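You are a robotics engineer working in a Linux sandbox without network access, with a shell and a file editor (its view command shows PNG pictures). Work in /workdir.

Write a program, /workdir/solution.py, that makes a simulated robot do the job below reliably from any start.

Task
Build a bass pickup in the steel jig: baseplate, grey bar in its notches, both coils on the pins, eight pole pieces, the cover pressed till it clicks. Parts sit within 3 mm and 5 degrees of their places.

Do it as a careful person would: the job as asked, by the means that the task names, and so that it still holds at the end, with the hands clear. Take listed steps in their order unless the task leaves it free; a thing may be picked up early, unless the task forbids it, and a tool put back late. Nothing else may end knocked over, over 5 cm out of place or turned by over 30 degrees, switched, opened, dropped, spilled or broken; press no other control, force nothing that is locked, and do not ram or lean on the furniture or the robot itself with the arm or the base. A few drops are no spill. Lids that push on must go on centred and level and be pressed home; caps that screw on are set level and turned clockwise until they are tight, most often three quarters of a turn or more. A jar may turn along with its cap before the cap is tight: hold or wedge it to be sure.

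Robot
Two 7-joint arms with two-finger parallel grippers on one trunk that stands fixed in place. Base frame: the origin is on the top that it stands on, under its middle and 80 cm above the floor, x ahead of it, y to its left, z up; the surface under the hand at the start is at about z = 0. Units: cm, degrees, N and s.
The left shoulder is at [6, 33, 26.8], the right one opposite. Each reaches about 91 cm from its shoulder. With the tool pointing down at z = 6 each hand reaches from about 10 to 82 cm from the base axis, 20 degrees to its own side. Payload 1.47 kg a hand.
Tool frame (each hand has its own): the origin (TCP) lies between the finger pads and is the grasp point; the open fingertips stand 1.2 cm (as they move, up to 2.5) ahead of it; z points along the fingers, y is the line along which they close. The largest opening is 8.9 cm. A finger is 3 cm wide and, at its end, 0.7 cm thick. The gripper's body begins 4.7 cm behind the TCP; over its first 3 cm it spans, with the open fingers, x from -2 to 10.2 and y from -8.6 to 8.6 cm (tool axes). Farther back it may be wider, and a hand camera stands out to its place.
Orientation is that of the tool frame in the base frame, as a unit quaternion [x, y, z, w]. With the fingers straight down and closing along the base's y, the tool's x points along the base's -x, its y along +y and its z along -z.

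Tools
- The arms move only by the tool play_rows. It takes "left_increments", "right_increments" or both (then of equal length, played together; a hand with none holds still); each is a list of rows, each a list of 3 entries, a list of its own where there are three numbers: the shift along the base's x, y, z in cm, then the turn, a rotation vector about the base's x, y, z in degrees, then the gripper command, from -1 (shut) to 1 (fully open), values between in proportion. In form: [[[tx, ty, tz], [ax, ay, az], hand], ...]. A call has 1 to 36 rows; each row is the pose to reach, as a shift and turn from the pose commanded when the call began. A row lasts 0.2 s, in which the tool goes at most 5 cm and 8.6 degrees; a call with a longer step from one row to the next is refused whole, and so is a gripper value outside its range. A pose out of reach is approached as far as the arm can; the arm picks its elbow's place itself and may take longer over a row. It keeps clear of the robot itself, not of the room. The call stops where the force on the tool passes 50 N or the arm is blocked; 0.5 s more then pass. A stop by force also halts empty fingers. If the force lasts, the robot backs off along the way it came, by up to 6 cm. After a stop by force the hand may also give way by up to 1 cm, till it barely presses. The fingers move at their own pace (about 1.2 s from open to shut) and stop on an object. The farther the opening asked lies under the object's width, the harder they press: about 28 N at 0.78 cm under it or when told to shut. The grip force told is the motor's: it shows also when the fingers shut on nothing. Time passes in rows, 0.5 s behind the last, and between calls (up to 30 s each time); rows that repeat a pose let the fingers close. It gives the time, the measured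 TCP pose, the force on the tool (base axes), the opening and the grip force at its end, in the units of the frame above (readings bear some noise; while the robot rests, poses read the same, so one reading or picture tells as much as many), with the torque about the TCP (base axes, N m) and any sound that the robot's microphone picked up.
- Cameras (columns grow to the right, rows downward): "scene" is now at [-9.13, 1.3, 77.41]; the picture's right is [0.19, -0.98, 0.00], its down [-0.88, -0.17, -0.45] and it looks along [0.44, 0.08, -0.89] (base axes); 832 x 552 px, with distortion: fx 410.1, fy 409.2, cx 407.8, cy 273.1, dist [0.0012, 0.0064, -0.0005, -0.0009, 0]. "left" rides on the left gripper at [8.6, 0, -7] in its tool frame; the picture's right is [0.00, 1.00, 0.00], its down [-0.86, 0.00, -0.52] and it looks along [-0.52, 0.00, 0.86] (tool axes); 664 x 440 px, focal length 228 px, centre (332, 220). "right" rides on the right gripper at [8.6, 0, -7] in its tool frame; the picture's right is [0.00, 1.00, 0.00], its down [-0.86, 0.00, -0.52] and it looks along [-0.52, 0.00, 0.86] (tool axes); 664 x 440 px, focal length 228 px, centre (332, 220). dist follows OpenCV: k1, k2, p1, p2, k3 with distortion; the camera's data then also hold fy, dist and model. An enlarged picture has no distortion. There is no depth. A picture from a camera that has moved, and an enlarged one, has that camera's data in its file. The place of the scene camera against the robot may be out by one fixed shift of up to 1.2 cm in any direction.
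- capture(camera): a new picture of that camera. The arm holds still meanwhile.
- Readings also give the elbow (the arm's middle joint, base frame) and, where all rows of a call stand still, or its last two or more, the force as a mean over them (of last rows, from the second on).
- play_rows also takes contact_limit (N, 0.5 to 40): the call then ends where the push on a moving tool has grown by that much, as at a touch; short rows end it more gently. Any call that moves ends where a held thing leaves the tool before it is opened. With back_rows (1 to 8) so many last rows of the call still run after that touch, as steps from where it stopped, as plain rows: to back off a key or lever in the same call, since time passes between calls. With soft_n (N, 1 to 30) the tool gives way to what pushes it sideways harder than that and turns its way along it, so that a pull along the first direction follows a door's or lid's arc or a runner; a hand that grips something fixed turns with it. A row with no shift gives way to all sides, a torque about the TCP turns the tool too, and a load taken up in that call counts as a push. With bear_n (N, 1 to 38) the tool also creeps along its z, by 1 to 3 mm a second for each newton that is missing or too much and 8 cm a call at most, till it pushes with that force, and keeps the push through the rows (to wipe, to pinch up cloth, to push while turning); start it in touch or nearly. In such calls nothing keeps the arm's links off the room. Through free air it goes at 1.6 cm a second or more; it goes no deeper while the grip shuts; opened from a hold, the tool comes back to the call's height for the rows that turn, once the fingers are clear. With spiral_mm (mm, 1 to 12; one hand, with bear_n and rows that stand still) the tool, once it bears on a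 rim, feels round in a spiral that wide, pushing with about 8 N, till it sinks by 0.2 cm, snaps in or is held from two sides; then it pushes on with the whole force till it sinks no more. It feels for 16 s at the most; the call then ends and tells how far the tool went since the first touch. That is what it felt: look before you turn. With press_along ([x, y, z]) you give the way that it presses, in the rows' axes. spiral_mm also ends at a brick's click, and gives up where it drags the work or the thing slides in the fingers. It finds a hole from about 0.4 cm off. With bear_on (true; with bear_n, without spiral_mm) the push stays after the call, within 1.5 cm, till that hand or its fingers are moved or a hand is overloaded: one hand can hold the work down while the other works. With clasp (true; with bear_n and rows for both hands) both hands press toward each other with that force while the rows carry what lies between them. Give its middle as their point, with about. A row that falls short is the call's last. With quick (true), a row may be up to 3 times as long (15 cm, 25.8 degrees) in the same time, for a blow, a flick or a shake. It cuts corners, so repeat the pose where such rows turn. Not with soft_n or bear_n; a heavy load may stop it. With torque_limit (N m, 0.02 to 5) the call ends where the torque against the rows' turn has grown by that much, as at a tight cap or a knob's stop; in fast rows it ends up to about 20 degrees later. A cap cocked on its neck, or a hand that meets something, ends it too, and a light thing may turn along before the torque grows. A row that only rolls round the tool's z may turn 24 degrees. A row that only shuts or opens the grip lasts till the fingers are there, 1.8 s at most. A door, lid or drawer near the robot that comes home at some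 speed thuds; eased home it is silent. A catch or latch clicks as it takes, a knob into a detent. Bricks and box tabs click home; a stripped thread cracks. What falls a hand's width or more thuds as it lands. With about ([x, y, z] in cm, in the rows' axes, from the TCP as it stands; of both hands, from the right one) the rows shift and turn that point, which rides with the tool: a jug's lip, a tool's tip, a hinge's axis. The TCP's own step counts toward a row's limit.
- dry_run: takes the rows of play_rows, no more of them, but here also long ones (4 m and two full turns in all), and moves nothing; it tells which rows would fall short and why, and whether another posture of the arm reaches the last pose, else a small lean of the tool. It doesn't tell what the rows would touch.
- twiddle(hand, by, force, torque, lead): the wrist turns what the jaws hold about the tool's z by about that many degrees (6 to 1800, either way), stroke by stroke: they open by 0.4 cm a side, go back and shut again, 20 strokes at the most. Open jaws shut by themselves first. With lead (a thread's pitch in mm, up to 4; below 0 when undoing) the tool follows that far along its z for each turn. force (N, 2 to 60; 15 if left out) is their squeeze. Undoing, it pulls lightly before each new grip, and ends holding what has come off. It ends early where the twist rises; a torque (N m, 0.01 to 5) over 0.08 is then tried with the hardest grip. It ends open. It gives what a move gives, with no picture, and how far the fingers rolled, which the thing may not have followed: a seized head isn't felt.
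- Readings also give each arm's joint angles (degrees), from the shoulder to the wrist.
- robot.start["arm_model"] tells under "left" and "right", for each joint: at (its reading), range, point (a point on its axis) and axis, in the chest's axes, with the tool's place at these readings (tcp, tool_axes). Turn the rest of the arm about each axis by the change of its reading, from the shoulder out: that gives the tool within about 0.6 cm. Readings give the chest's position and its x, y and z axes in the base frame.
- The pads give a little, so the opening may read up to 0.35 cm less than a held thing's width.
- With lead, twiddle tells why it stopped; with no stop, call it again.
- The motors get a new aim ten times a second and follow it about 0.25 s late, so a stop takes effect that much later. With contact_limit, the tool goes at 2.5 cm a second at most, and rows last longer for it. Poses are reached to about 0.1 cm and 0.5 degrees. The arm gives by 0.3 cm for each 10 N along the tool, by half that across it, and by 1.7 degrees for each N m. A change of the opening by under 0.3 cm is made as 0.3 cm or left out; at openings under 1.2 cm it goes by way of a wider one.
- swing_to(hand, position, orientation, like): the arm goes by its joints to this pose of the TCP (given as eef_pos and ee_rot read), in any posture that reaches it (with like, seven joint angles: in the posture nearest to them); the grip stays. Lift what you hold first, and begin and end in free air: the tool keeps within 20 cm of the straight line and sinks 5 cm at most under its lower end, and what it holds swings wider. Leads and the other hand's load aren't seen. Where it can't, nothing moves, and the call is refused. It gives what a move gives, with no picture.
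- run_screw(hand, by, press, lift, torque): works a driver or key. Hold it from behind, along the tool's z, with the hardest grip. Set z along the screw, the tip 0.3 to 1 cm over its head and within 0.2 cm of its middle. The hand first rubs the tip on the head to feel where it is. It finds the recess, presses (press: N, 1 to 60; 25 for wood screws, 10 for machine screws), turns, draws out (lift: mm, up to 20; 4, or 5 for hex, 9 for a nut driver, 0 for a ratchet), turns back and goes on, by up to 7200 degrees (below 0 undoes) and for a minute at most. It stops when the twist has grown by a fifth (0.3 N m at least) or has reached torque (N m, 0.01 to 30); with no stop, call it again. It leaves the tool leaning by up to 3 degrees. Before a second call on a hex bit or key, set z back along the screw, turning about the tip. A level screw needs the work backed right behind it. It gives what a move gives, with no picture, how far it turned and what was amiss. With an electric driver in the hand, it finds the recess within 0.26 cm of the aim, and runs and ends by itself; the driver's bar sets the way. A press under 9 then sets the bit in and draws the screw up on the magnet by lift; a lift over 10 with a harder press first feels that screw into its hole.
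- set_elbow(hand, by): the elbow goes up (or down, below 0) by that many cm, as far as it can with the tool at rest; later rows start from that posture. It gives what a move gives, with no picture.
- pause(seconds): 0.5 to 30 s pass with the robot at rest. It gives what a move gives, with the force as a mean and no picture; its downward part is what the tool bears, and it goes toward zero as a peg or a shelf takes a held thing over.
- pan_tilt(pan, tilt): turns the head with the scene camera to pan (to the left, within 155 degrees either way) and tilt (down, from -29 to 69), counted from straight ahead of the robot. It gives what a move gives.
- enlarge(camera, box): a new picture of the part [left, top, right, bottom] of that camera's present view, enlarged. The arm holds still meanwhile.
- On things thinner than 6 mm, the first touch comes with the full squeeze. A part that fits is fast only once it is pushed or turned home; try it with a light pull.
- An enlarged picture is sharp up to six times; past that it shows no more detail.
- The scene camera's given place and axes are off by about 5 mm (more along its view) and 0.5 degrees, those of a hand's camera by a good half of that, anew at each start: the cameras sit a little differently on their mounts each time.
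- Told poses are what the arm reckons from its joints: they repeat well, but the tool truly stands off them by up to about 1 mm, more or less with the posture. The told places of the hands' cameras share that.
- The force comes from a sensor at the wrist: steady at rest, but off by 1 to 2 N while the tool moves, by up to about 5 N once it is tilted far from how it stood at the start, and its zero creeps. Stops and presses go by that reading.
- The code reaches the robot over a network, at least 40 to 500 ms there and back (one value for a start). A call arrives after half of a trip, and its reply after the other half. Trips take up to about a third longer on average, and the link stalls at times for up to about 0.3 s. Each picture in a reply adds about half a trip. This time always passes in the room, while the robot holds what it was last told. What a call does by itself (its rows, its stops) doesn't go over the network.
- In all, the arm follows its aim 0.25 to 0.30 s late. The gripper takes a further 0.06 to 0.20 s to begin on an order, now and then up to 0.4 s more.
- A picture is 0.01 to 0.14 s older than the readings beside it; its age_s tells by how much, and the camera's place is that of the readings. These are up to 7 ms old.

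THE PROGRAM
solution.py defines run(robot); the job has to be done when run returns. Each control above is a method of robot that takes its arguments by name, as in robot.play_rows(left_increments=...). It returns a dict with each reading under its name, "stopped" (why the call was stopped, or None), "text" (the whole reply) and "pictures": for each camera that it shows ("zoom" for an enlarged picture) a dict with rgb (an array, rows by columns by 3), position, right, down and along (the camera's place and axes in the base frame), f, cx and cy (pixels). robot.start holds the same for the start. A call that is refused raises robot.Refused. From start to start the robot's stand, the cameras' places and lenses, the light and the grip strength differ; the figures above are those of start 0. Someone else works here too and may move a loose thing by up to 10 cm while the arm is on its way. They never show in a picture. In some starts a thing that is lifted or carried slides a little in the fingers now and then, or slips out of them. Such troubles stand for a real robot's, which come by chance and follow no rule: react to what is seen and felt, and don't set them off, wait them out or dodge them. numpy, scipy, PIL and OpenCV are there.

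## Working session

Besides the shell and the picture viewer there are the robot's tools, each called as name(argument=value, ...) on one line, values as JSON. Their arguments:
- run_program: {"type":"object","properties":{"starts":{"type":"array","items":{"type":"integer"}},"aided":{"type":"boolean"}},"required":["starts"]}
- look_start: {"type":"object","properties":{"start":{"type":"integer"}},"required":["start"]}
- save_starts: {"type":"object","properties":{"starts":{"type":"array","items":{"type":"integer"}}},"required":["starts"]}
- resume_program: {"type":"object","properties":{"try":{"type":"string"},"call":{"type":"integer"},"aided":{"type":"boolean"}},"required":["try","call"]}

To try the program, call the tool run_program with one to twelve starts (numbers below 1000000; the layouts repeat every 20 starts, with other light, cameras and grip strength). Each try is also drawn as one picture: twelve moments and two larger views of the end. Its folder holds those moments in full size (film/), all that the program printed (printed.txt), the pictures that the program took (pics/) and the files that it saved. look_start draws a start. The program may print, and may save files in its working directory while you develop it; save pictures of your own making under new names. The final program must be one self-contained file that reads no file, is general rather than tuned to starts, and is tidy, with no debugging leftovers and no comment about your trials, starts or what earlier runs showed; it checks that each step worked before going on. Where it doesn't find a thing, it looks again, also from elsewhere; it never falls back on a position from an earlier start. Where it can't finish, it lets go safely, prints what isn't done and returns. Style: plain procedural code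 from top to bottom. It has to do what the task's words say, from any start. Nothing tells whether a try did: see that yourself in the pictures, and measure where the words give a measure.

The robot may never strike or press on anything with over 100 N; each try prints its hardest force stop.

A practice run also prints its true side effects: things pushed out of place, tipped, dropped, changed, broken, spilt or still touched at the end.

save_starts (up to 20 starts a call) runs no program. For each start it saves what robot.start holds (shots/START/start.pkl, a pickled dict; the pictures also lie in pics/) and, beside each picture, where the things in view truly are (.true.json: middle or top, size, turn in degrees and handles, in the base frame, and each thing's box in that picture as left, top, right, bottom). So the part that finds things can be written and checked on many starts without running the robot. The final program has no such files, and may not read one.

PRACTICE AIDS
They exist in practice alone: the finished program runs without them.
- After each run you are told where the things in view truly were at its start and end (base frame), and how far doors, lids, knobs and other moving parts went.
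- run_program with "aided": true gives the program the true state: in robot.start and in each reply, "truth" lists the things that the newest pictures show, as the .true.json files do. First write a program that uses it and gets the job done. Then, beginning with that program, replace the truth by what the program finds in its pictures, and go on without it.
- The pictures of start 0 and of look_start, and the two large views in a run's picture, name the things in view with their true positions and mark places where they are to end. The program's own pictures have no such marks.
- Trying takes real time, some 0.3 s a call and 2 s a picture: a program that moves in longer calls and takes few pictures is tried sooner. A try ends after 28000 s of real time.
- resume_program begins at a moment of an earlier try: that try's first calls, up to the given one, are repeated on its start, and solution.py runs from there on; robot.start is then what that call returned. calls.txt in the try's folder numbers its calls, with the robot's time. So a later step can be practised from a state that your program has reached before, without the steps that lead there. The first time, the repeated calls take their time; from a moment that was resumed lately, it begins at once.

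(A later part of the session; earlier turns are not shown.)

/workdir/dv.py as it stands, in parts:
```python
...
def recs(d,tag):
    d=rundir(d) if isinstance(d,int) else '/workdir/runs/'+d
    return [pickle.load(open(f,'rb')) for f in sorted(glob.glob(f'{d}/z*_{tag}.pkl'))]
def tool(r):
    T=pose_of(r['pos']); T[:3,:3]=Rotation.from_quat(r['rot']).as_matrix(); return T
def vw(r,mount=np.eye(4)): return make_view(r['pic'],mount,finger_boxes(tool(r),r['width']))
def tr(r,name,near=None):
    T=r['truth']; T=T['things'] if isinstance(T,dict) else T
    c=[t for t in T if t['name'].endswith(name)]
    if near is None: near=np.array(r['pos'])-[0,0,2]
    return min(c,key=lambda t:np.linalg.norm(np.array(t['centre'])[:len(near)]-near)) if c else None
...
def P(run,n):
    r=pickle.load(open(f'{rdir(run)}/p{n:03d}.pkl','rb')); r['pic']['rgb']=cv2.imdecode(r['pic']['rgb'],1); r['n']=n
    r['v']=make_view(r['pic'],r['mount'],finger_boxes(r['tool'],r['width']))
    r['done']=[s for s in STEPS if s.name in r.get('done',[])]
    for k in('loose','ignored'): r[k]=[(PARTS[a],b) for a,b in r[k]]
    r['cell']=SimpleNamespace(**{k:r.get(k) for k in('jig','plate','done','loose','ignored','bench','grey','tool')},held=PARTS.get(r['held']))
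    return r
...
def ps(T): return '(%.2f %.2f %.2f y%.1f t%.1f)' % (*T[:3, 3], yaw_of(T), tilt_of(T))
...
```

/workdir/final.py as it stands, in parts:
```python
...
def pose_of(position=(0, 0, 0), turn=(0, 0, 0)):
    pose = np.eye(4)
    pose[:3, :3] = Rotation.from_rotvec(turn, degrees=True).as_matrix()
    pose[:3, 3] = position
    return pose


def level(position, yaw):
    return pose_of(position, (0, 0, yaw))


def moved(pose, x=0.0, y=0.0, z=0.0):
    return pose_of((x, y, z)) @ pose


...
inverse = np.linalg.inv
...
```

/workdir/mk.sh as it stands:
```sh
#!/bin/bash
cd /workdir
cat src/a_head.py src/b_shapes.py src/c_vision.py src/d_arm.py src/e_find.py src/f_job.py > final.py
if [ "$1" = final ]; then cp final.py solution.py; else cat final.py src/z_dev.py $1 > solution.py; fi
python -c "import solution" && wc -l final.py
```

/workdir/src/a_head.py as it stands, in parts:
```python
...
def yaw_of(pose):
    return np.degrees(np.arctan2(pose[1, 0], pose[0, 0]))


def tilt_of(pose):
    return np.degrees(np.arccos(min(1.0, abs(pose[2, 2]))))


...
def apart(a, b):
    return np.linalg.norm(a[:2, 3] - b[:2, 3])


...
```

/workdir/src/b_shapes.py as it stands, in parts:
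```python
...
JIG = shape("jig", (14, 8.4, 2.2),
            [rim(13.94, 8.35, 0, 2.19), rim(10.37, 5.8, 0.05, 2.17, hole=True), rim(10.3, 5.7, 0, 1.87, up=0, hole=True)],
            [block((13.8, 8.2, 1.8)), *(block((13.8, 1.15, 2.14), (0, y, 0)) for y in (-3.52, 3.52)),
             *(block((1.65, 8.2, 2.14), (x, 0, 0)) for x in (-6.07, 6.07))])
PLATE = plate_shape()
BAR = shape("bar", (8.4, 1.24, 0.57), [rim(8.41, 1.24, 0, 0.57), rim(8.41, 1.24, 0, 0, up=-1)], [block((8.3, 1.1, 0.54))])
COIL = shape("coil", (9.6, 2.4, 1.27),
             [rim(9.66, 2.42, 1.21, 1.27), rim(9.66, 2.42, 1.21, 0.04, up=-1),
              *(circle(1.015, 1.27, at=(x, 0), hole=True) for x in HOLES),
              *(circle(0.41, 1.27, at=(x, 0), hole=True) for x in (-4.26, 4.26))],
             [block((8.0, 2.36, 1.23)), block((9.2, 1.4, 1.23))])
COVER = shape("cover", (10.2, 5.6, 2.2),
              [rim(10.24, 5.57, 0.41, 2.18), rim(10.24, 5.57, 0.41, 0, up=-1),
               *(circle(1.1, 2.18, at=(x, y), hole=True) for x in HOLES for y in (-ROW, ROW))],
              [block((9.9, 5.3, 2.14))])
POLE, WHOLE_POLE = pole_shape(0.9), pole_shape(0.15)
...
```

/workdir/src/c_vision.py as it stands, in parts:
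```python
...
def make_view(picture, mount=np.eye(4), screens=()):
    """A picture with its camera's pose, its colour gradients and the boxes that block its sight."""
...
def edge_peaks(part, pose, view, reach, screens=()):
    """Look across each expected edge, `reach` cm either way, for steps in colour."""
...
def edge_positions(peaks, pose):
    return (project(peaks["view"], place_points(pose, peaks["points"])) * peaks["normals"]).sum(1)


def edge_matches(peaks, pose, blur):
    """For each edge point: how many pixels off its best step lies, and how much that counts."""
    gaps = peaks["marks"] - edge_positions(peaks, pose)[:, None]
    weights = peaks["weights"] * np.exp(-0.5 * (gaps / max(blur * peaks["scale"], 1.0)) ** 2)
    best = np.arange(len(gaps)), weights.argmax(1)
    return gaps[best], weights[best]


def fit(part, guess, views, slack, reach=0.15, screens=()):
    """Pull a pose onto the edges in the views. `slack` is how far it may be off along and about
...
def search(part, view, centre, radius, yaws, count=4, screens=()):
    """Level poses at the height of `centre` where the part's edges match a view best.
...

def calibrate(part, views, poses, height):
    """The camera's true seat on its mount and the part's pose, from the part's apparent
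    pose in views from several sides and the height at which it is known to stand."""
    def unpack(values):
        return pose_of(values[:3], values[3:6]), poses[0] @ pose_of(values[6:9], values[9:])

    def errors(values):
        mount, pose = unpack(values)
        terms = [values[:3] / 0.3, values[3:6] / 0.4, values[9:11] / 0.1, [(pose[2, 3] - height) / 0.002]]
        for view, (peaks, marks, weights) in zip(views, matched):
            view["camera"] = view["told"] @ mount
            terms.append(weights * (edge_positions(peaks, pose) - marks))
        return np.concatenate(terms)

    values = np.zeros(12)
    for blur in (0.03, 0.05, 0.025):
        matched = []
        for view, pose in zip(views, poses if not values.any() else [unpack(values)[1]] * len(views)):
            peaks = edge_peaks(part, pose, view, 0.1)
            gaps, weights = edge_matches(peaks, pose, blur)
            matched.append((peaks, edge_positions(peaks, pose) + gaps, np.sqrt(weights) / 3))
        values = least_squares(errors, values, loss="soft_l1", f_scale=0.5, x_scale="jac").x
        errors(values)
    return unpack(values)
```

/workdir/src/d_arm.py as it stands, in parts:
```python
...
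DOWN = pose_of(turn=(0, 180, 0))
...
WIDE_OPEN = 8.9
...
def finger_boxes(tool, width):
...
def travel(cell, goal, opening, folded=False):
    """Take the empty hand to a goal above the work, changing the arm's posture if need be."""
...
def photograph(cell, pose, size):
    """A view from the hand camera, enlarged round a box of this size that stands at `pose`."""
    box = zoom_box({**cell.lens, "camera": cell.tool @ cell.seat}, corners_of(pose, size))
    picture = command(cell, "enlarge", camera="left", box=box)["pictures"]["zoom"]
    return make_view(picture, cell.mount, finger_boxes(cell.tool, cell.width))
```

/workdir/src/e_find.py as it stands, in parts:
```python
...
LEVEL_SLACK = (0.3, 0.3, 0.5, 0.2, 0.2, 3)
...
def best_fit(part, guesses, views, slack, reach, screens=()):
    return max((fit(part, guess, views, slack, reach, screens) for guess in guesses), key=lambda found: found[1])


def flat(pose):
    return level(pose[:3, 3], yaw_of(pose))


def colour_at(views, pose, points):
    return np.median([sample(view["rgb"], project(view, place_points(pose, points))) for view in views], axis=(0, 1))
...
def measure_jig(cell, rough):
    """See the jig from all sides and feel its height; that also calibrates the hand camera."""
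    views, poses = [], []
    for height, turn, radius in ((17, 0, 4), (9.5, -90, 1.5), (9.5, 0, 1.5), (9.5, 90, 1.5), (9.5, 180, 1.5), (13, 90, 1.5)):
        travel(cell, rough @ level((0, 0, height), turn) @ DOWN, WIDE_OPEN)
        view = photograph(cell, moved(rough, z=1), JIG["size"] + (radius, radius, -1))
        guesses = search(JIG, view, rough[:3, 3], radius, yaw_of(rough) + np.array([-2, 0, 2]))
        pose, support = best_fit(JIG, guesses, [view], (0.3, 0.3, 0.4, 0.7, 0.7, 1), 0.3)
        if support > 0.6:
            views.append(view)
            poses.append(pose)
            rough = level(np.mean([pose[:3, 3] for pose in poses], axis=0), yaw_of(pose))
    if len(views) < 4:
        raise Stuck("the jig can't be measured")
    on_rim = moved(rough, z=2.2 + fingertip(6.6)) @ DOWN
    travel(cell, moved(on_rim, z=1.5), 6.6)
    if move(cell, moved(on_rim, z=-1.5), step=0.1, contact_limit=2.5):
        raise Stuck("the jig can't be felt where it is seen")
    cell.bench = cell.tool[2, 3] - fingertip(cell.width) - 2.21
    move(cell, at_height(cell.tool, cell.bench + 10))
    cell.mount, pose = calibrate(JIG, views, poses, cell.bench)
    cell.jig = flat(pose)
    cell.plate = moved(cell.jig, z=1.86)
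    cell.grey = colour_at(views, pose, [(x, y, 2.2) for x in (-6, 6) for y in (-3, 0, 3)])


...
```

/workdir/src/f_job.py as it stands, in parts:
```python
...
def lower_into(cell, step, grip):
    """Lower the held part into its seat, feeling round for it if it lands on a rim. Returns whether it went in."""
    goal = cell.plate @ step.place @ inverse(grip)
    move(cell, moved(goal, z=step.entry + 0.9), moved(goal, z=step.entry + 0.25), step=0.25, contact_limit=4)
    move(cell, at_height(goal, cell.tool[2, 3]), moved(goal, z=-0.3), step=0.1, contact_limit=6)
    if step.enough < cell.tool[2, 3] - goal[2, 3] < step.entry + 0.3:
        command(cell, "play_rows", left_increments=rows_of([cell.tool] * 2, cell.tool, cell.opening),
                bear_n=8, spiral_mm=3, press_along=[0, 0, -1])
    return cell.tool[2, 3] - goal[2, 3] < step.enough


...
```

```bash
cd /workdir && python - <<'E'
import re
s=open('src/c_vision.py').read()
old=s[s.index('def calibrate'):]
new='''def calibrate(part, views, poses, height):
    """The camera's true seat on its mount and the part's pose, from the part's apparent pose in views
    from several sides and the height at which it is known to stand. The arm may be a little off in each."""
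    def unpack(values):
        return pose_of(values[:3], values[3:6]), poses[0] @ pose_of(values[6:9], values[9:12])

    def errors(values):
        mount, pose = unpack(values)
        terms = [values[:3] / 0.25, values[3:6] / 0.3, values[9:11] / 0.1, values[12:] / 0.03, [(pose[2, 3] - height) / 0.002]]
        for view, shift, (peaks, marks, weights) in zip(views, values[12:].reshape(-1, 3), matched):
            view["camera"] = moved(view["told"], *shift) @ mount
            terms.append(weights * (edge_positions(peaks, pose) - marks))
        return np.concatenate(terms)

    values = np.zeros(12 + 3 * len(views))
    for blur in (0.03, 0.05, 0.025):
        matched = []
        for view, pose in zip(views, poses if not values.any() else [unpack(values)[1]] * len(views)):
            peaks = edge_peaks(part, pose, view, 0.1)
            gaps, weights = edge_matches(peaks, pose, blur)
            matched.append((peaks, edge_positions(peaks, pose) + gaps, np.sqrt(weights) / 6))
        values = least_squares(errors, values, x_scale="jac").x
        errors(values)
    return unpack(values)


'''
open('src/c_vision.py','w').write(s.replace(old,new))
E
cat > t10.py <<'E'
from dv import *
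def go(V,gs,h):
    Ps=[best_fit(JIG,search(JIG,v,g[:3,3],1.5,[88,90,92],3),[v],(.3,.3,.4,.7,.7,1),.3)[0] for v,g in zip(V,gs)]
    t=time.time(); m,p=calibrate(JIG,V,Ps,h); 
    print(m[:3,3], Rotation.from_matrix(m[:3,:3]).as_rotvec(degrees=True), ps(p),'%.1fs'%(time.time()-t))
    for v in V: print('   ',(v['camera']@inverse(m)-v['told'])[:3,3], '%.2f'%fit(JIG,p,[v],np.ones(6)*1e-4,.05)[1],end='')
    print()
    return m,p
if __name__=='__main__':
  for run in ('019_start4','019_start5'):
    R=[P(run,n) for n in range(1,7)]; r7=P(run,7)
    go([r['v'] for r in R],[r7['jig']]*6,r7['bench'])
  for s in ['016_start21','016_start24','016_start25']:
    R=recs(s,'calib'); t=tr(R[0],'jig'); print(len(R),t['centre'],t['yaw'])
    go([vw(r) for r in R],[level((*t['centre'][:2],1.6),90)]*len(R),1.6)
E
python t10.py
```

```text
[0.146 0.324 0.166] [ 0.062 -0.12  -0.08 ] (28.20 8.45 1.63 y90.4 t0.5) 0.5s
    [0.006 0.011 0.009] 0.92    [ 0.01   0.005 -0.011] 0.89    [-0.008 -0.016  0.001] 0.85    [-0.008 -0.004  0.011] 0.82    [-0.006  0.001 -0.011] 0.85    [0.005 0.003 0.001] 0.77
[-0.135  0.126 -0.234] [ 0.125 -0.051 -0.001] (28.22 3.49 1.61 y90.1 t0.1) 0.5s
    [-0.002  0.005  0.004] 0.90    [-0.    -0.002 -0.009] 0.94    [ 0.003  0.005 -0.   ] 0.91    [ 0.002 -0.002 -0.   ] 0.86    [-0.009  0.001  0.01 ] 0.86    [ 0.007 -0.007 -0.   ] 0.86
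12 [28.2, 3.5, 2.7] -90.0
[-0.07   0.105 -0.166] [ 0.187 -0.029 -0.008] (28.19 3.44 1.60 y89.8 t0.2) 1.3s
    [ 0.009 -0.001  0.013] 0.96    [ 0.02  -0.014  0.004] 0.95    [-0.023  0.005 -0.009] 0.88    [-0.027 -0.016 -0.001] 0.87    [ 0.009  0.003 -0.001] 0.95    [-0.013 -0.003  0.002] 0.87    [ 0.019 -0.025 -0.008] 0.84    [-0.011  0.025 -0.008] 0.76    [ 0.006  0.04  -0.015] 0.79    [ 0.003  0.001 -0.001] 0.78    [-0.008  0.001  0.011] 0.91    [ 0.016 -0.016  0.016] 0.83
12 [28.2, 8.5, 2.7] -90.0
[-0.012 -0.033 -0.165] [-0.071 -0.088  0.155] (28.14 8.48 1.60 y90.0 t0.0) 1.4s
    [-0.031  0.002 -0.009] 0.94    [0.007 0.008 0.001] 0.93    [-0.011 -0.019 -0.004] 0.86    [-0.007  0.005  0.003] 0.86    [0.028 0.019 0.004] 0.94    [0.002 0.019 0.012] 0.89    [ 0.009  0.002 -0.011] 0.83    [-0.017 -0.016  0.003] 0.87    [ 0.03  -0.007 -0.015] 0.78    [-0.004  0.003 -0.   ] 0.97    [-0.012  0.013 -0.003] 0.88    [ 0.006 -0.029  0.02 ] 0.88
12 [28.2, 3.5, 2.7] -90.0
[-0.237  0.056 -0.125] [ 0.139 -0.005  0.269] (28.18 3.53 1.60 y90.2 t0.2) 1.4s
    [ 0.031 -0.017  0.028] 0.93    [ 0.019 -0.001  0.004] 0.93    [-0.015 -0.008 -0.007] 0.92    [-0.012  0.003 -0.009] 0.84    [ 0.013 -0.003 -0.006] 0.97    [-0.03   0.    -0.001] 0.87    [ 0.025 -0.007 -0.022] 0.85    [-0.018  0.013 -0.011] 0.71    [ 0.011  0.008 -0.011] 0.83    [-0.006 -0.029  0.02 ] 0.94    [-0.026  0.036  0.005] 0.83    [0.007 0.006 0.012] 0.86
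```

```bash
cd /workdir && sed -i 's/return pose_of(values\[:3\], values\[3:6\]), poses\[0\] @ pose_of/return pose_of(values[:3], values[3:6]), flat(poses[0]) @ pose_of/' src/c_vision.py && python - <<'E'
s=open('/workdir/src/e_find.py').read()
f='''def flat(pose):
    return level(pose[:3, 3], yaw_of(pose))


'''
s=s.replace(f,''); open('/workdir/src/e_find.py','w').write(s)
s=open('/workdir/src/a_head.py').read()
s=s.replace('def tilt_of',f+'def tilt_of'); open('/workdir/src/a_head.py','w').write(s)
E
python t10.py | grep -v '^    '
cat > t11.py <<'E'
from dv import *
from t10 import go
run='019_start4'
R=[P(run,n) for n in range(1,7)]; r7=P(run,7)
m,j=go([r['v'] for r in R],[r7['jig']]*6,r7['bench'])
def V(n):
    r=P(run,n); return r,make_view(r['pic'],m,finger_boxes(r['tool'],r['width']))
for ns,parts in (((7,8),(COVER,POLE)),((9,10),(PLATE,COIL,BAR))):
    rs=[V(n) for n in ns]; views=[v for r,v in rs]; c=rs[0][0]['pose']
    for part in parts:
        yaws, count = ([90], 24) if part is POLE else (range(0, 180, 4), 4)
        found=[fit(part,g,views,LEVEL_SLACK,.3) for v in views for g in search(part,v,(*c[:2,3],1.93),14,yaws,count)]
        seen=[]
        for p,s in sorted(found,key=lambda a:-a[1]):
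            if s>.5 and all(apart(p,q)>.8 for q in seen): seen.append(p); print(part['name'],'%.2f'%s,ps(p))
for n,part,sl in((20,BAR,(0.15, 0.05, 0.1, 0.5, 2, 0.3)),(35,COIL,(0.15, 0.05, 0.1, 0.5, 2, 0.3))):
    r,v=V(n); p,s=fit(part,moved(r['pose'],z=.4),[v],sl,.2); print(n,s,ps(p),ps(r['pose']),ps(r['tool']@DOWN))
E
python t11.py
```

```text
[0.142 0.332 0.171] [ 0.093 -0.106 -0.055] (28.21 8.44 1.63 y90.4 t0.0) 0.5s
[-0.133  0.13  -0.236] [ 0.137 -0.055 -0.006] (28.22 3.49 1.61 y90.1 t0.0) 0.5s
12 [28.2, 3.5, 2.7] -90.0
[-0.075  0.099 -0.168] [ 0.168 -0.017 -0.002] (28.19 3.44 1.60 y89.8 t0.0) 1.5s
12 [28.2, 8.5, 2.7] -90.0
[-0.012 -0.033 -0.165] [-0.071 -0.087  0.155] (28.14 8.48 1.60 y90.0 t0.0) 1.4s
12 [28.2, 3.5, 2.7] -90.0
[-0.242  0.053 -0.126] [0.13  0.012 0.268] (28.17 3.53 1.60 y90.2 t0.0) 1.4s
[0.142 0.332 0.171] [ 0.093 -0.106 -0.055] (28.21 8.44 1.63 y90.4 t0.0) 0.5s
    [0.01  0.015 0.006] 0.92    [ 0.007 -0.001 -0.006] 0.93    [-0.008 -0.011 -0.009] 0.85    [-0.007 -0.011  0.01 ] 0.82    [-0.006  0.008  0.   ] 0.89    [ 0.004 -0.    -0.001] 0.79
cover 0.89 (32.99 -5.04 1.63 y0.2 t0.1)
cover 0.74 (34.95 -15.10 2.06 y90.4 t0.1)
cover 0.60 (31.11 -5.07 1.66 y0.2 t0.0)
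cover 0.58 (34.95 -13.03 1.99 y90.4 t0.2)
cover 0.58 (34.86 -5.01 1.58 y0.3 t0.0)
cover 0.56 (34.96 -16.80 2.06 y90.2 t0.0)
pole piece 0.92 (33.70 -17.90 2.11 y90.0 t0.0)
pole piece 0.92 (33.69 -16.00 2.11 y90.0 t0.0)
pole piece 0.92 (36.19 -15.99 2.13 y90.0 t0.0)
pole piece 0.91 (36.19 -14.07 2.08 y90.0 t0.0)
pole piece 0.89 (36.21 -17.88 2.09 y90.0 t0.0)
pole piece 0.89 (33.69 -14.09 2.07 y90.0 t0.0)
pole piece 0.88 (33.67 -12.19 2.09 y90.0 t0.0)
pole piece 0.88 (20.72 -4.17 1.81 y90.0 t0.0)
pole piece 0.87 (24.94 -12.51 1.77 y90.0 t0.0)
pole piece 0.87 (36.18 -12.18 2.08 y90.0 t0.0)
pole piece 0.87 (20.74 -8.34 1.80 y90.0 t0.0)
pole piece 0.87 (24.91 -4.14 1.81 y90.0 t0.0)
pole piece 0.86 (24.93 -8.33 1.81 y90.0 t0.0)
pole piece 0.85 (24.94 -16.72 1.69 y90.0 t0.0)
pole piece 0.85 (20.74 -12.52 1.75 y90.0 t0.0)
pole piece 0.79 (20.78 -16.72 1.75 y90.0 t0.0)
pole piece 0.79 (32.02 -3.85 1.80 y90.0 t0.0)
pole piece 0.78 (30.13 -3.86 1.82 y90.0 t0.0)
pole piece 0.78 (33.92 -3.84 1.79 y90.0 t0.0)
pole piece 0.77 (35.81 -3.83 1.81 y90.0 t0.0)
pole piece 0.73 (30.16 -6.39 1.90 y90.0 t0.0)
pole piece 0.67 (35.82 -6.33 1.78 y90.0 t0.0)
pole piece 0.64 (32.03 -6.35 1.76 y90.0 t0.0)
pole piece 0.62 (33.97 -6.50 2.07 y90.0 t0.0)
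pole piece 0.50 (30.40 -16.17 1.76 y90.0 t0.0)
baseplate 0.87 (34.73 31.47 1.66 y90.2 t0.0)
coil 0.96 (26.73 31.43 1.69 y90.3 t0.1)
coil 0.94 (31.78 20.93 1.67 y0.3 t0.0)
coil 0.56 (26.74 33.30 1.73 y90.1 t0.0)
coil 0.56 (26.76 29.51 1.75 y90.4 t0.0)
bar 0.80 (20.78 31.43 2.30 y90.3 t0.0)
bar 0.79 (28.28 16.07 1.65 y0.2 t0.0)
bar 0.73 (27.42 15.97 1.04 y0.3 t0.1)
bar 0.59 (38.05 30.91 1.89 y90.1 t0.0)
bar 0.58 (38.04 32.07 1.88 y90.4 t0.0)
bar 0.56 (38.05 29.98 1.88 y89.9 t0.0)
bar 0.55 (38.02 33.65 1.94 y90.8 t0.0)
20 0.8990825225609401 (28.25 8.27 5.75 y88.4 t0.1) (28.22 8.28 5.33 y88.3 t0.3) (28.22 8.26 8.29 y88.3 t0.3)
35 0.8593735535175001 (29.54 8.30 6.67 y88.7 t0.6) (29.53 8.35 6.20 y88.5 t0.3) (29.52 8.30 9.42 y88.5 t0.2)
```

```bash
cd /workdir && python - <<'E'
s=open('src/e_find.py').read()
old=s[s.index('    for height, turn, radius in (('):s.index('        guesses = search(JIG')]
new='''    for height, turn, side in ((17, 0, 0), (9.5, -90, 0), (10, 0, -7), (10, 0, 7), (9.5, 90, 0), (9.5, 180, 0), (13, 90, 0)):
        radius = 1.5 if views else 4
        travel(cell, rough @ level((0, side, height), turn) @ DOWN, WIDE_OPEN)
        view = photograph(cell, moved(rough, z=1), JIG["size"] + (radius, radius, -1))
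'''
s=s.replace(old,new).replace('if len(views) < 4','if len(views) < 5')
open('src/e_find.py','w').write(s)
s=open('src/f_job.py').read()
s=s.replace("    return cell.tool[2, 3] - goal[2, 3] < step.enough\n","    return cell.tool[2, 3] - goal[2, 3] < step.enough and apart(cell.tool, goal) < 0.4\n")
open('src/f_job.py','w').write(s)
E
./mk.sh
```

```text
825 final.py
```

run_program(starts=[0,8,13,4])

```text
start 0: the program ran to its end; ended at 511 s after 273 calls; force stops 0; side effects: none; picture: runs/020_start0/film.png
truly, at the start (base frame, cm): brass baseplate middle [34.7, 31.5, 2.5], turned -90.0 degrees; grey bar middle [20.8, 31.5, 2.6], turned -90.0 degrees; copper coil middle [26.7, 31.5, 2.2], turned -90.0 degrees; copper coil middle [31.7, 21.0, 2.2], turned 0.0 degrees; pole piece middle [20.7, -4.0, 2.7], turned -90.0 degrees; pole piece middle [20.7, -8.2, 2.7], turned -90.0 degrees; pole piece middle [20.7, -12.4, 2.7], turned -90.0 degrees; pole piece middle [20.7, -16.6, 2.7], turned -90.0 degrees; pole piece middle [24.9, -4.0, 2.7], turned -90.0 degrees; pole piece middle [24.9, -8.2, 2.7], turned -90.0 degrees; pole piece middle [24.9, -12.4, 2.7], turned -90.0 degrees; pole piece middle [24.9, -16.6, 2.7], turned -90.0 degrees; black pickup cover middle [33.0, -5.0, 2.7], turned 0.0 degrees; black neck bolt middle [45.0, 34.0, 4.0], turned -98.0 degrees; mahogany trial block middle [45.0, 34.0, 1.8], turned -98.0 degrees; pencil middle [47.5, 17.0, 0.8], turned -82.0 degrees
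truly, at the end (base frame, cm): brass baseplate middle [28.3, 8.2, 4.3], turned -90.0 degrees; copper coil middle [27.1, 8.2, 5.0], turned -90.0 degrees; copper coil middle [29.6, 8.2, 5.0], turned -90.0 degrees; pole piece middle [27.1, 5.3, 4.9], turned -90.0 degrees; pole piece middle [27.1, 7.2, 4.9], turned -89.0 degrees; pole piece middle [27.1, 9.1, 4.9], turned -89.0 degrees; pole piece middle [27.1, 11.0, 4.9], turned -89.0 degrees; pole piece middle [29.6, 5.4, 4.9], turned -90.0 degrees; pole piece middle [29.6, 7.2, 4.9], turned -89.0 degrees; pole piece middle [29.6, 9.1, 4.9], turned -89.0 degrees; pole piece middle [29.6, 11.1, 4.9], turned -91.0 degrees; black pickup cover middle [28.3, 8.2, 4.9], turned -90.0 degrees; steel pickup jig middle [28.3, 8.2, 2.7], turned -90.0 degrees; pickup assembly board middle [28.3, 8.2, 2.3], turned -90.0 degrees; cardboard sheet middle [33.9, 7.9, 0.2], turned -89.0 degrees; brass threaded insert middle [45.6, 3.4, 1.0], turned -70.0 degrees
truly, parts that move: left bench drawer slides from 0 (shut) to 340 (open) mm: 0 at the start, 0 to 0 on the way, 0 at the end; right bench drawer slides from 0 (shut) to 340 (open) mm: 0 at the start, 0 to 0 on the way, 0 at the end
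The pickup is built. clicked
t 511.2 real 581 pics 78 bar:spiral second coil:spiral pole8:spiral

start 8: the program ran to its end; ended at 185 s after 94 calls; force stops 1, the hardest at 50 N; side effects: none; picture: runs/020_start8/film.png
truly, at the start (base frame, cm): brass baseplate middle [34.7, 31.5, 2.5], turned -90.0 degrees; grey bar middle [20.8, 31.5, 2.6], turned -90.0 degrees; copper coil middle [26.7, 31.5, 2.2], turned -90.0 degrees; copper coil middle [31.7, 21.0, 2.2], turned 0.0 degrees; pole piece middle [20.7, -4.0, 2.7], turned -90.0 degrees; pole piece middle [20.7, -8.2, 2.7], turned -90.0 degrees; pole piece middle [20.7, -12.4, 2.7], turned -90.0 degrees; pole piece middle [20.7, -16.6, 2.7], turned -90.0 degrees; pole piece middle [24.9, -4.0, 2.7], turned -90.0 degrees; pole piece middle [24.9, -8.2, 2.7], turned -90.0 degrees; pole piece middle [24.9, -12.4, 2.7], turned -90.0 degrees; pole piece middle [24.9, -16.6, 2.7], turned -90.0 degrees; black pickup cover middle [33.0, -5.0, 2.7], turned 0.0 degrees; steel threaded insert middle [42.5, -5.0, 1.0], turned -70.0 degrees; black neck bolt middle [45.0, 34.0, 4.0], turned -98.0 degrees; long hex key middle [42.6, -18.6, 1.4], turned -12.0 degrees
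truly, at the end (base frame, cm): brass baseplate middle [28.2, 8.4, 4.3], turned -90.0 degrees; grey bar middle [20.8, 31.5, 2.6], turned -90.0 degrees; copper coil middle [26.7, 31.5, 2.2], turned -90.0 degrees; copper coil middle [31.7, 21.0, 2.2], turned 0.0 degrees; pole piece middle [20.7, -4.0, 2.7], turned -90.0 degrees; pole piece middle [20.7, -8.2, 2.7], turned -90.0 degrees; pole piece middle [20.7, -12.4, 2.7], turned -90.0 degrees; pole piece middle [20.7, -16.6, 2.7], turned -90.0 degrees; pole piece middle [24.9, -4.0, 2.7], turned -90.0 degrees; pole piece middle [24.9, -8.2, 2.7], turned -90.0 degrees; pole piece middle [24.9, -12.4, 2.7], turned -90.0 degrees; pole piece middle [24.9, -16.6, 2.7], turned -90.0 degrees; black pickup cover middle [33.0, -5.0, 2.7], turned 0.0 degrees; steel pickup jig middle [28.2, 8.4, 2.7], turned -90.0 degrees; pickup assembly board middle [28.2, 8.5, 2.3], turned -90.0 degrees; cardboard sheet middle [33.8, 8.0, 0.2], turned -89.0 degrees
truly, parts that move: drill quill slides from 0 (shut) to 60 (open) mm: 48.6 at the start, 48.6 to 48.6 on the way, 48.6 at the end
Stopped: the arm was stopped on its way. Not done: bar, first coil, second coil, pole piece 1, pole piece 2, pole piece 3, pole piece 4, pole piece 5, pole piece 6, pole piece 7, pole piece 8, cover
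t 184.8 real 181 pics 33 lost:bar@137 lost:bar@165

start 13: the program ran to its end; ended at 208 s after 130 calls; force stops 1, the hardest at 50 N; side effects: none; picture: runs/020_start13/film.png
truly, at the start (base frame, cm): brass baseplate middle [34.7, 21.5, 2.5], turned -90.0 degrees; grey bar middle [20.8, 21.5, 2.6], turned -90.0 degrees; copper coil middle [26.7, 21.5, 2.2], turned -90.0 degrees; copper coil middle [31.7, 11.0, 2.2], turned 0.0 degrees; pole piece middle [20.7, -14.0, 2.7], turned -90.0 degrees; pole piece middle [20.7, -18.2, 2.7], turned -90.0 degrees; pole piece middle [20.7, -22.4, 2.7], turned -90.0 degrees; pole piece middle [20.7, -26.6, 2.7], turned -90.0 degrees; pole piece middle [24.9, -14.0, 2.7], turned -90.0 degrees; pole piece middle [24.9, -18.2, 2.7], turned -90.0 degrees; pole piece middle [24.9, -22.4, 2.7], turned -90.0 degrees; pole piece middle [24.9, -26.6, 2.7], turned -90.0 degrees; black pickup cover middle [33.0, -15.0, 2.7], turned 0.0 degrees; long hex key middle [42.6, -28.6, 1.4], turned -12.0 degrees; steel threaded insert middle [42.5, -15.0, 1.0], turned -70.0 degrees; steel pickup jig middle [28.2, -1.5, 2.7], turned -90.0 degrees
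truly, at the end (base frame, cm): brass baseplate middle [28.1, -1.7, 4.3], turned -90.0 degrees; grey bar middle [20.7, 21.4, 2.6], turned -90.0 degrees; copper coil middle [26.6, 21.4, 2.2], turned -90.0 degrees; copper coil middle [31.6, 10.9, 2.2], turned 0.0 degrees; pole piece middle [20.7, -14.1, 2.7], turned -90.0 degrees; pole piece middle [20.7, -18.3, 2.7], turned -90.0 degrees; pole piece middle [20.7, -22.5, 2.7], turned -90.0 degrees; pole piece middle [20.7, -26.7, 2.7], turned -90.0 degrees; pole piece middle [24.9, -14.1, 2.7], turned -90.0 degrees; pole piece middle [24.9, -18.3, 2.7], turned -90.0 degrees; pole piece middle [24.9, -22.5, 2.7], turned -90.0 degrees; pole piece middle [24.9, -26.7, 2.7], turned -90.0 degrees; black pickup cover middle [33.0, -15.1, 2.7], turned 0.0 degrees; steel pickup jig middle [28.1, -1.6, 2.7], turned -90.0 degrees; pickup assembly board middle [28.1, -1.6, 2.3], turned -90.0 degrees; cardboard sheet middle [33.8, -2.0, 0.2], turned -89.0 degrees
Stopped: the arm was stopped on its way. Not done: bar, first coil, second coil, pole piece 1, pole piece 2, pole piece 3, pole piece 4, pole piece 5, pole piece 6, pole piece 7, pole piece 8, cover
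t 208.4 real 235 pics 47 lost:bar@113 lost:bar@168 lost:bar@191

start 4: the program ran to its end; ended at 132 s after 76 calls; force stops 1, the hardest at 50 N; side effects: none; picture: runs/020_start4/film.png
truly, at the start (base frame, cm): brass baseplate middle [34.7, 31.5, 2.5], turned -90.0 degrees; grey bar middle [20.8, 31.5, 2.6], turned -90.0 degrees; copper coil middle [26.7, 31.5, 2.2], turned -90.0 degrees; copper coil middle [31.7, 21.0, 2.2], turned 0.0 degrees; pole piece middle [20.7, -4.0, 2.7], turned -90.0 degrees; pole piece middle [20.7, -8.2, 2.7], turned -90.0 degrees; pole piece middle [20.7, -12.4, 2.7], turned -90.0 degrees; pole piece middle [20.7, -16.6, 2.7], turned -90.0 degrees; pole piece middle [24.9, -4.0, 2.7], turned -90.0 degrees; pole piece middle [24.9, -8.2, 2.7], turned -90.0 degrees; pole piece middle [24.9, -12.4, 2.7], turned -90.0 degrees; pole piece middle [24.9, -16.6, 2.7], turned -90.0 degrees; black pickup cover middle [33.0, -5.0, 2.7], turned 0.0 degrees; steel threaded insert middle [42.5, -5.0, 1.0], turned -70.0 degrees; brass threaded insert middle [45.5, 3.5, 1.0], turned -70.0 degrees; pine block middle [58.5, -13.0, 1.7], turned -85.0 degrees
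truly, at the end (base frame, cm): brass baseplate middle [28.1, 8.4, 4.3], turned -90.0 degrees; grey bar middle [20.8, 31.5, 2.6], turned -90.0 degrees; copper coil middle [26.7, 31.5, 2.2], turned -90.0 degrees; copper coil middle [31.7, 21.0, 2.2], turned 0.0 degrees; pole piece middle [20.7, -4.0, 2.7], turned -90.0 degrees; pole piece middle [20.7, -8.2, 2.7], turned -90.0 degrees; pole piece middle [20.7, -12.4, 2.7], turned -90.0 degrees; pole piece middle [20.7, -16.6, 2.7], turned -90.0 degrees; pole piece middle [24.9, -4.0, 2.7], turned -90.0 degrees; pole piece middle [24.9, -8.2, 2.7], turned -90.0 degrees; pole piece middle [24.9, -12.4, 2.7], turned -90.0 degrees; pole piece middle [24.9, -16.6, 2.7], turned -90.0 degrees; black pickup cover middle [33.0, -5.0, 2.7], turned 0.0 degrees; steel pickup jig middle [28.2, 8.4, 2.7], turned -90.0 degrees; pickup assembly board middle [28.2, 8.5, 2.3], turned -90.0 degrees; cardboard sheet middle [33.8, 8.0, 0.2], turned -89.0 degrees
Stopped: the arm was stopped on its way. Not done: bar, first coil, second coil, pole piece 1, pole piece 2, pole piece 3, pole piece 4, pole piece 5, pole piece 6, pole piece 7, pole piece 8, cover
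t 131.7 real 146 pics 27 lost:bar@115
```

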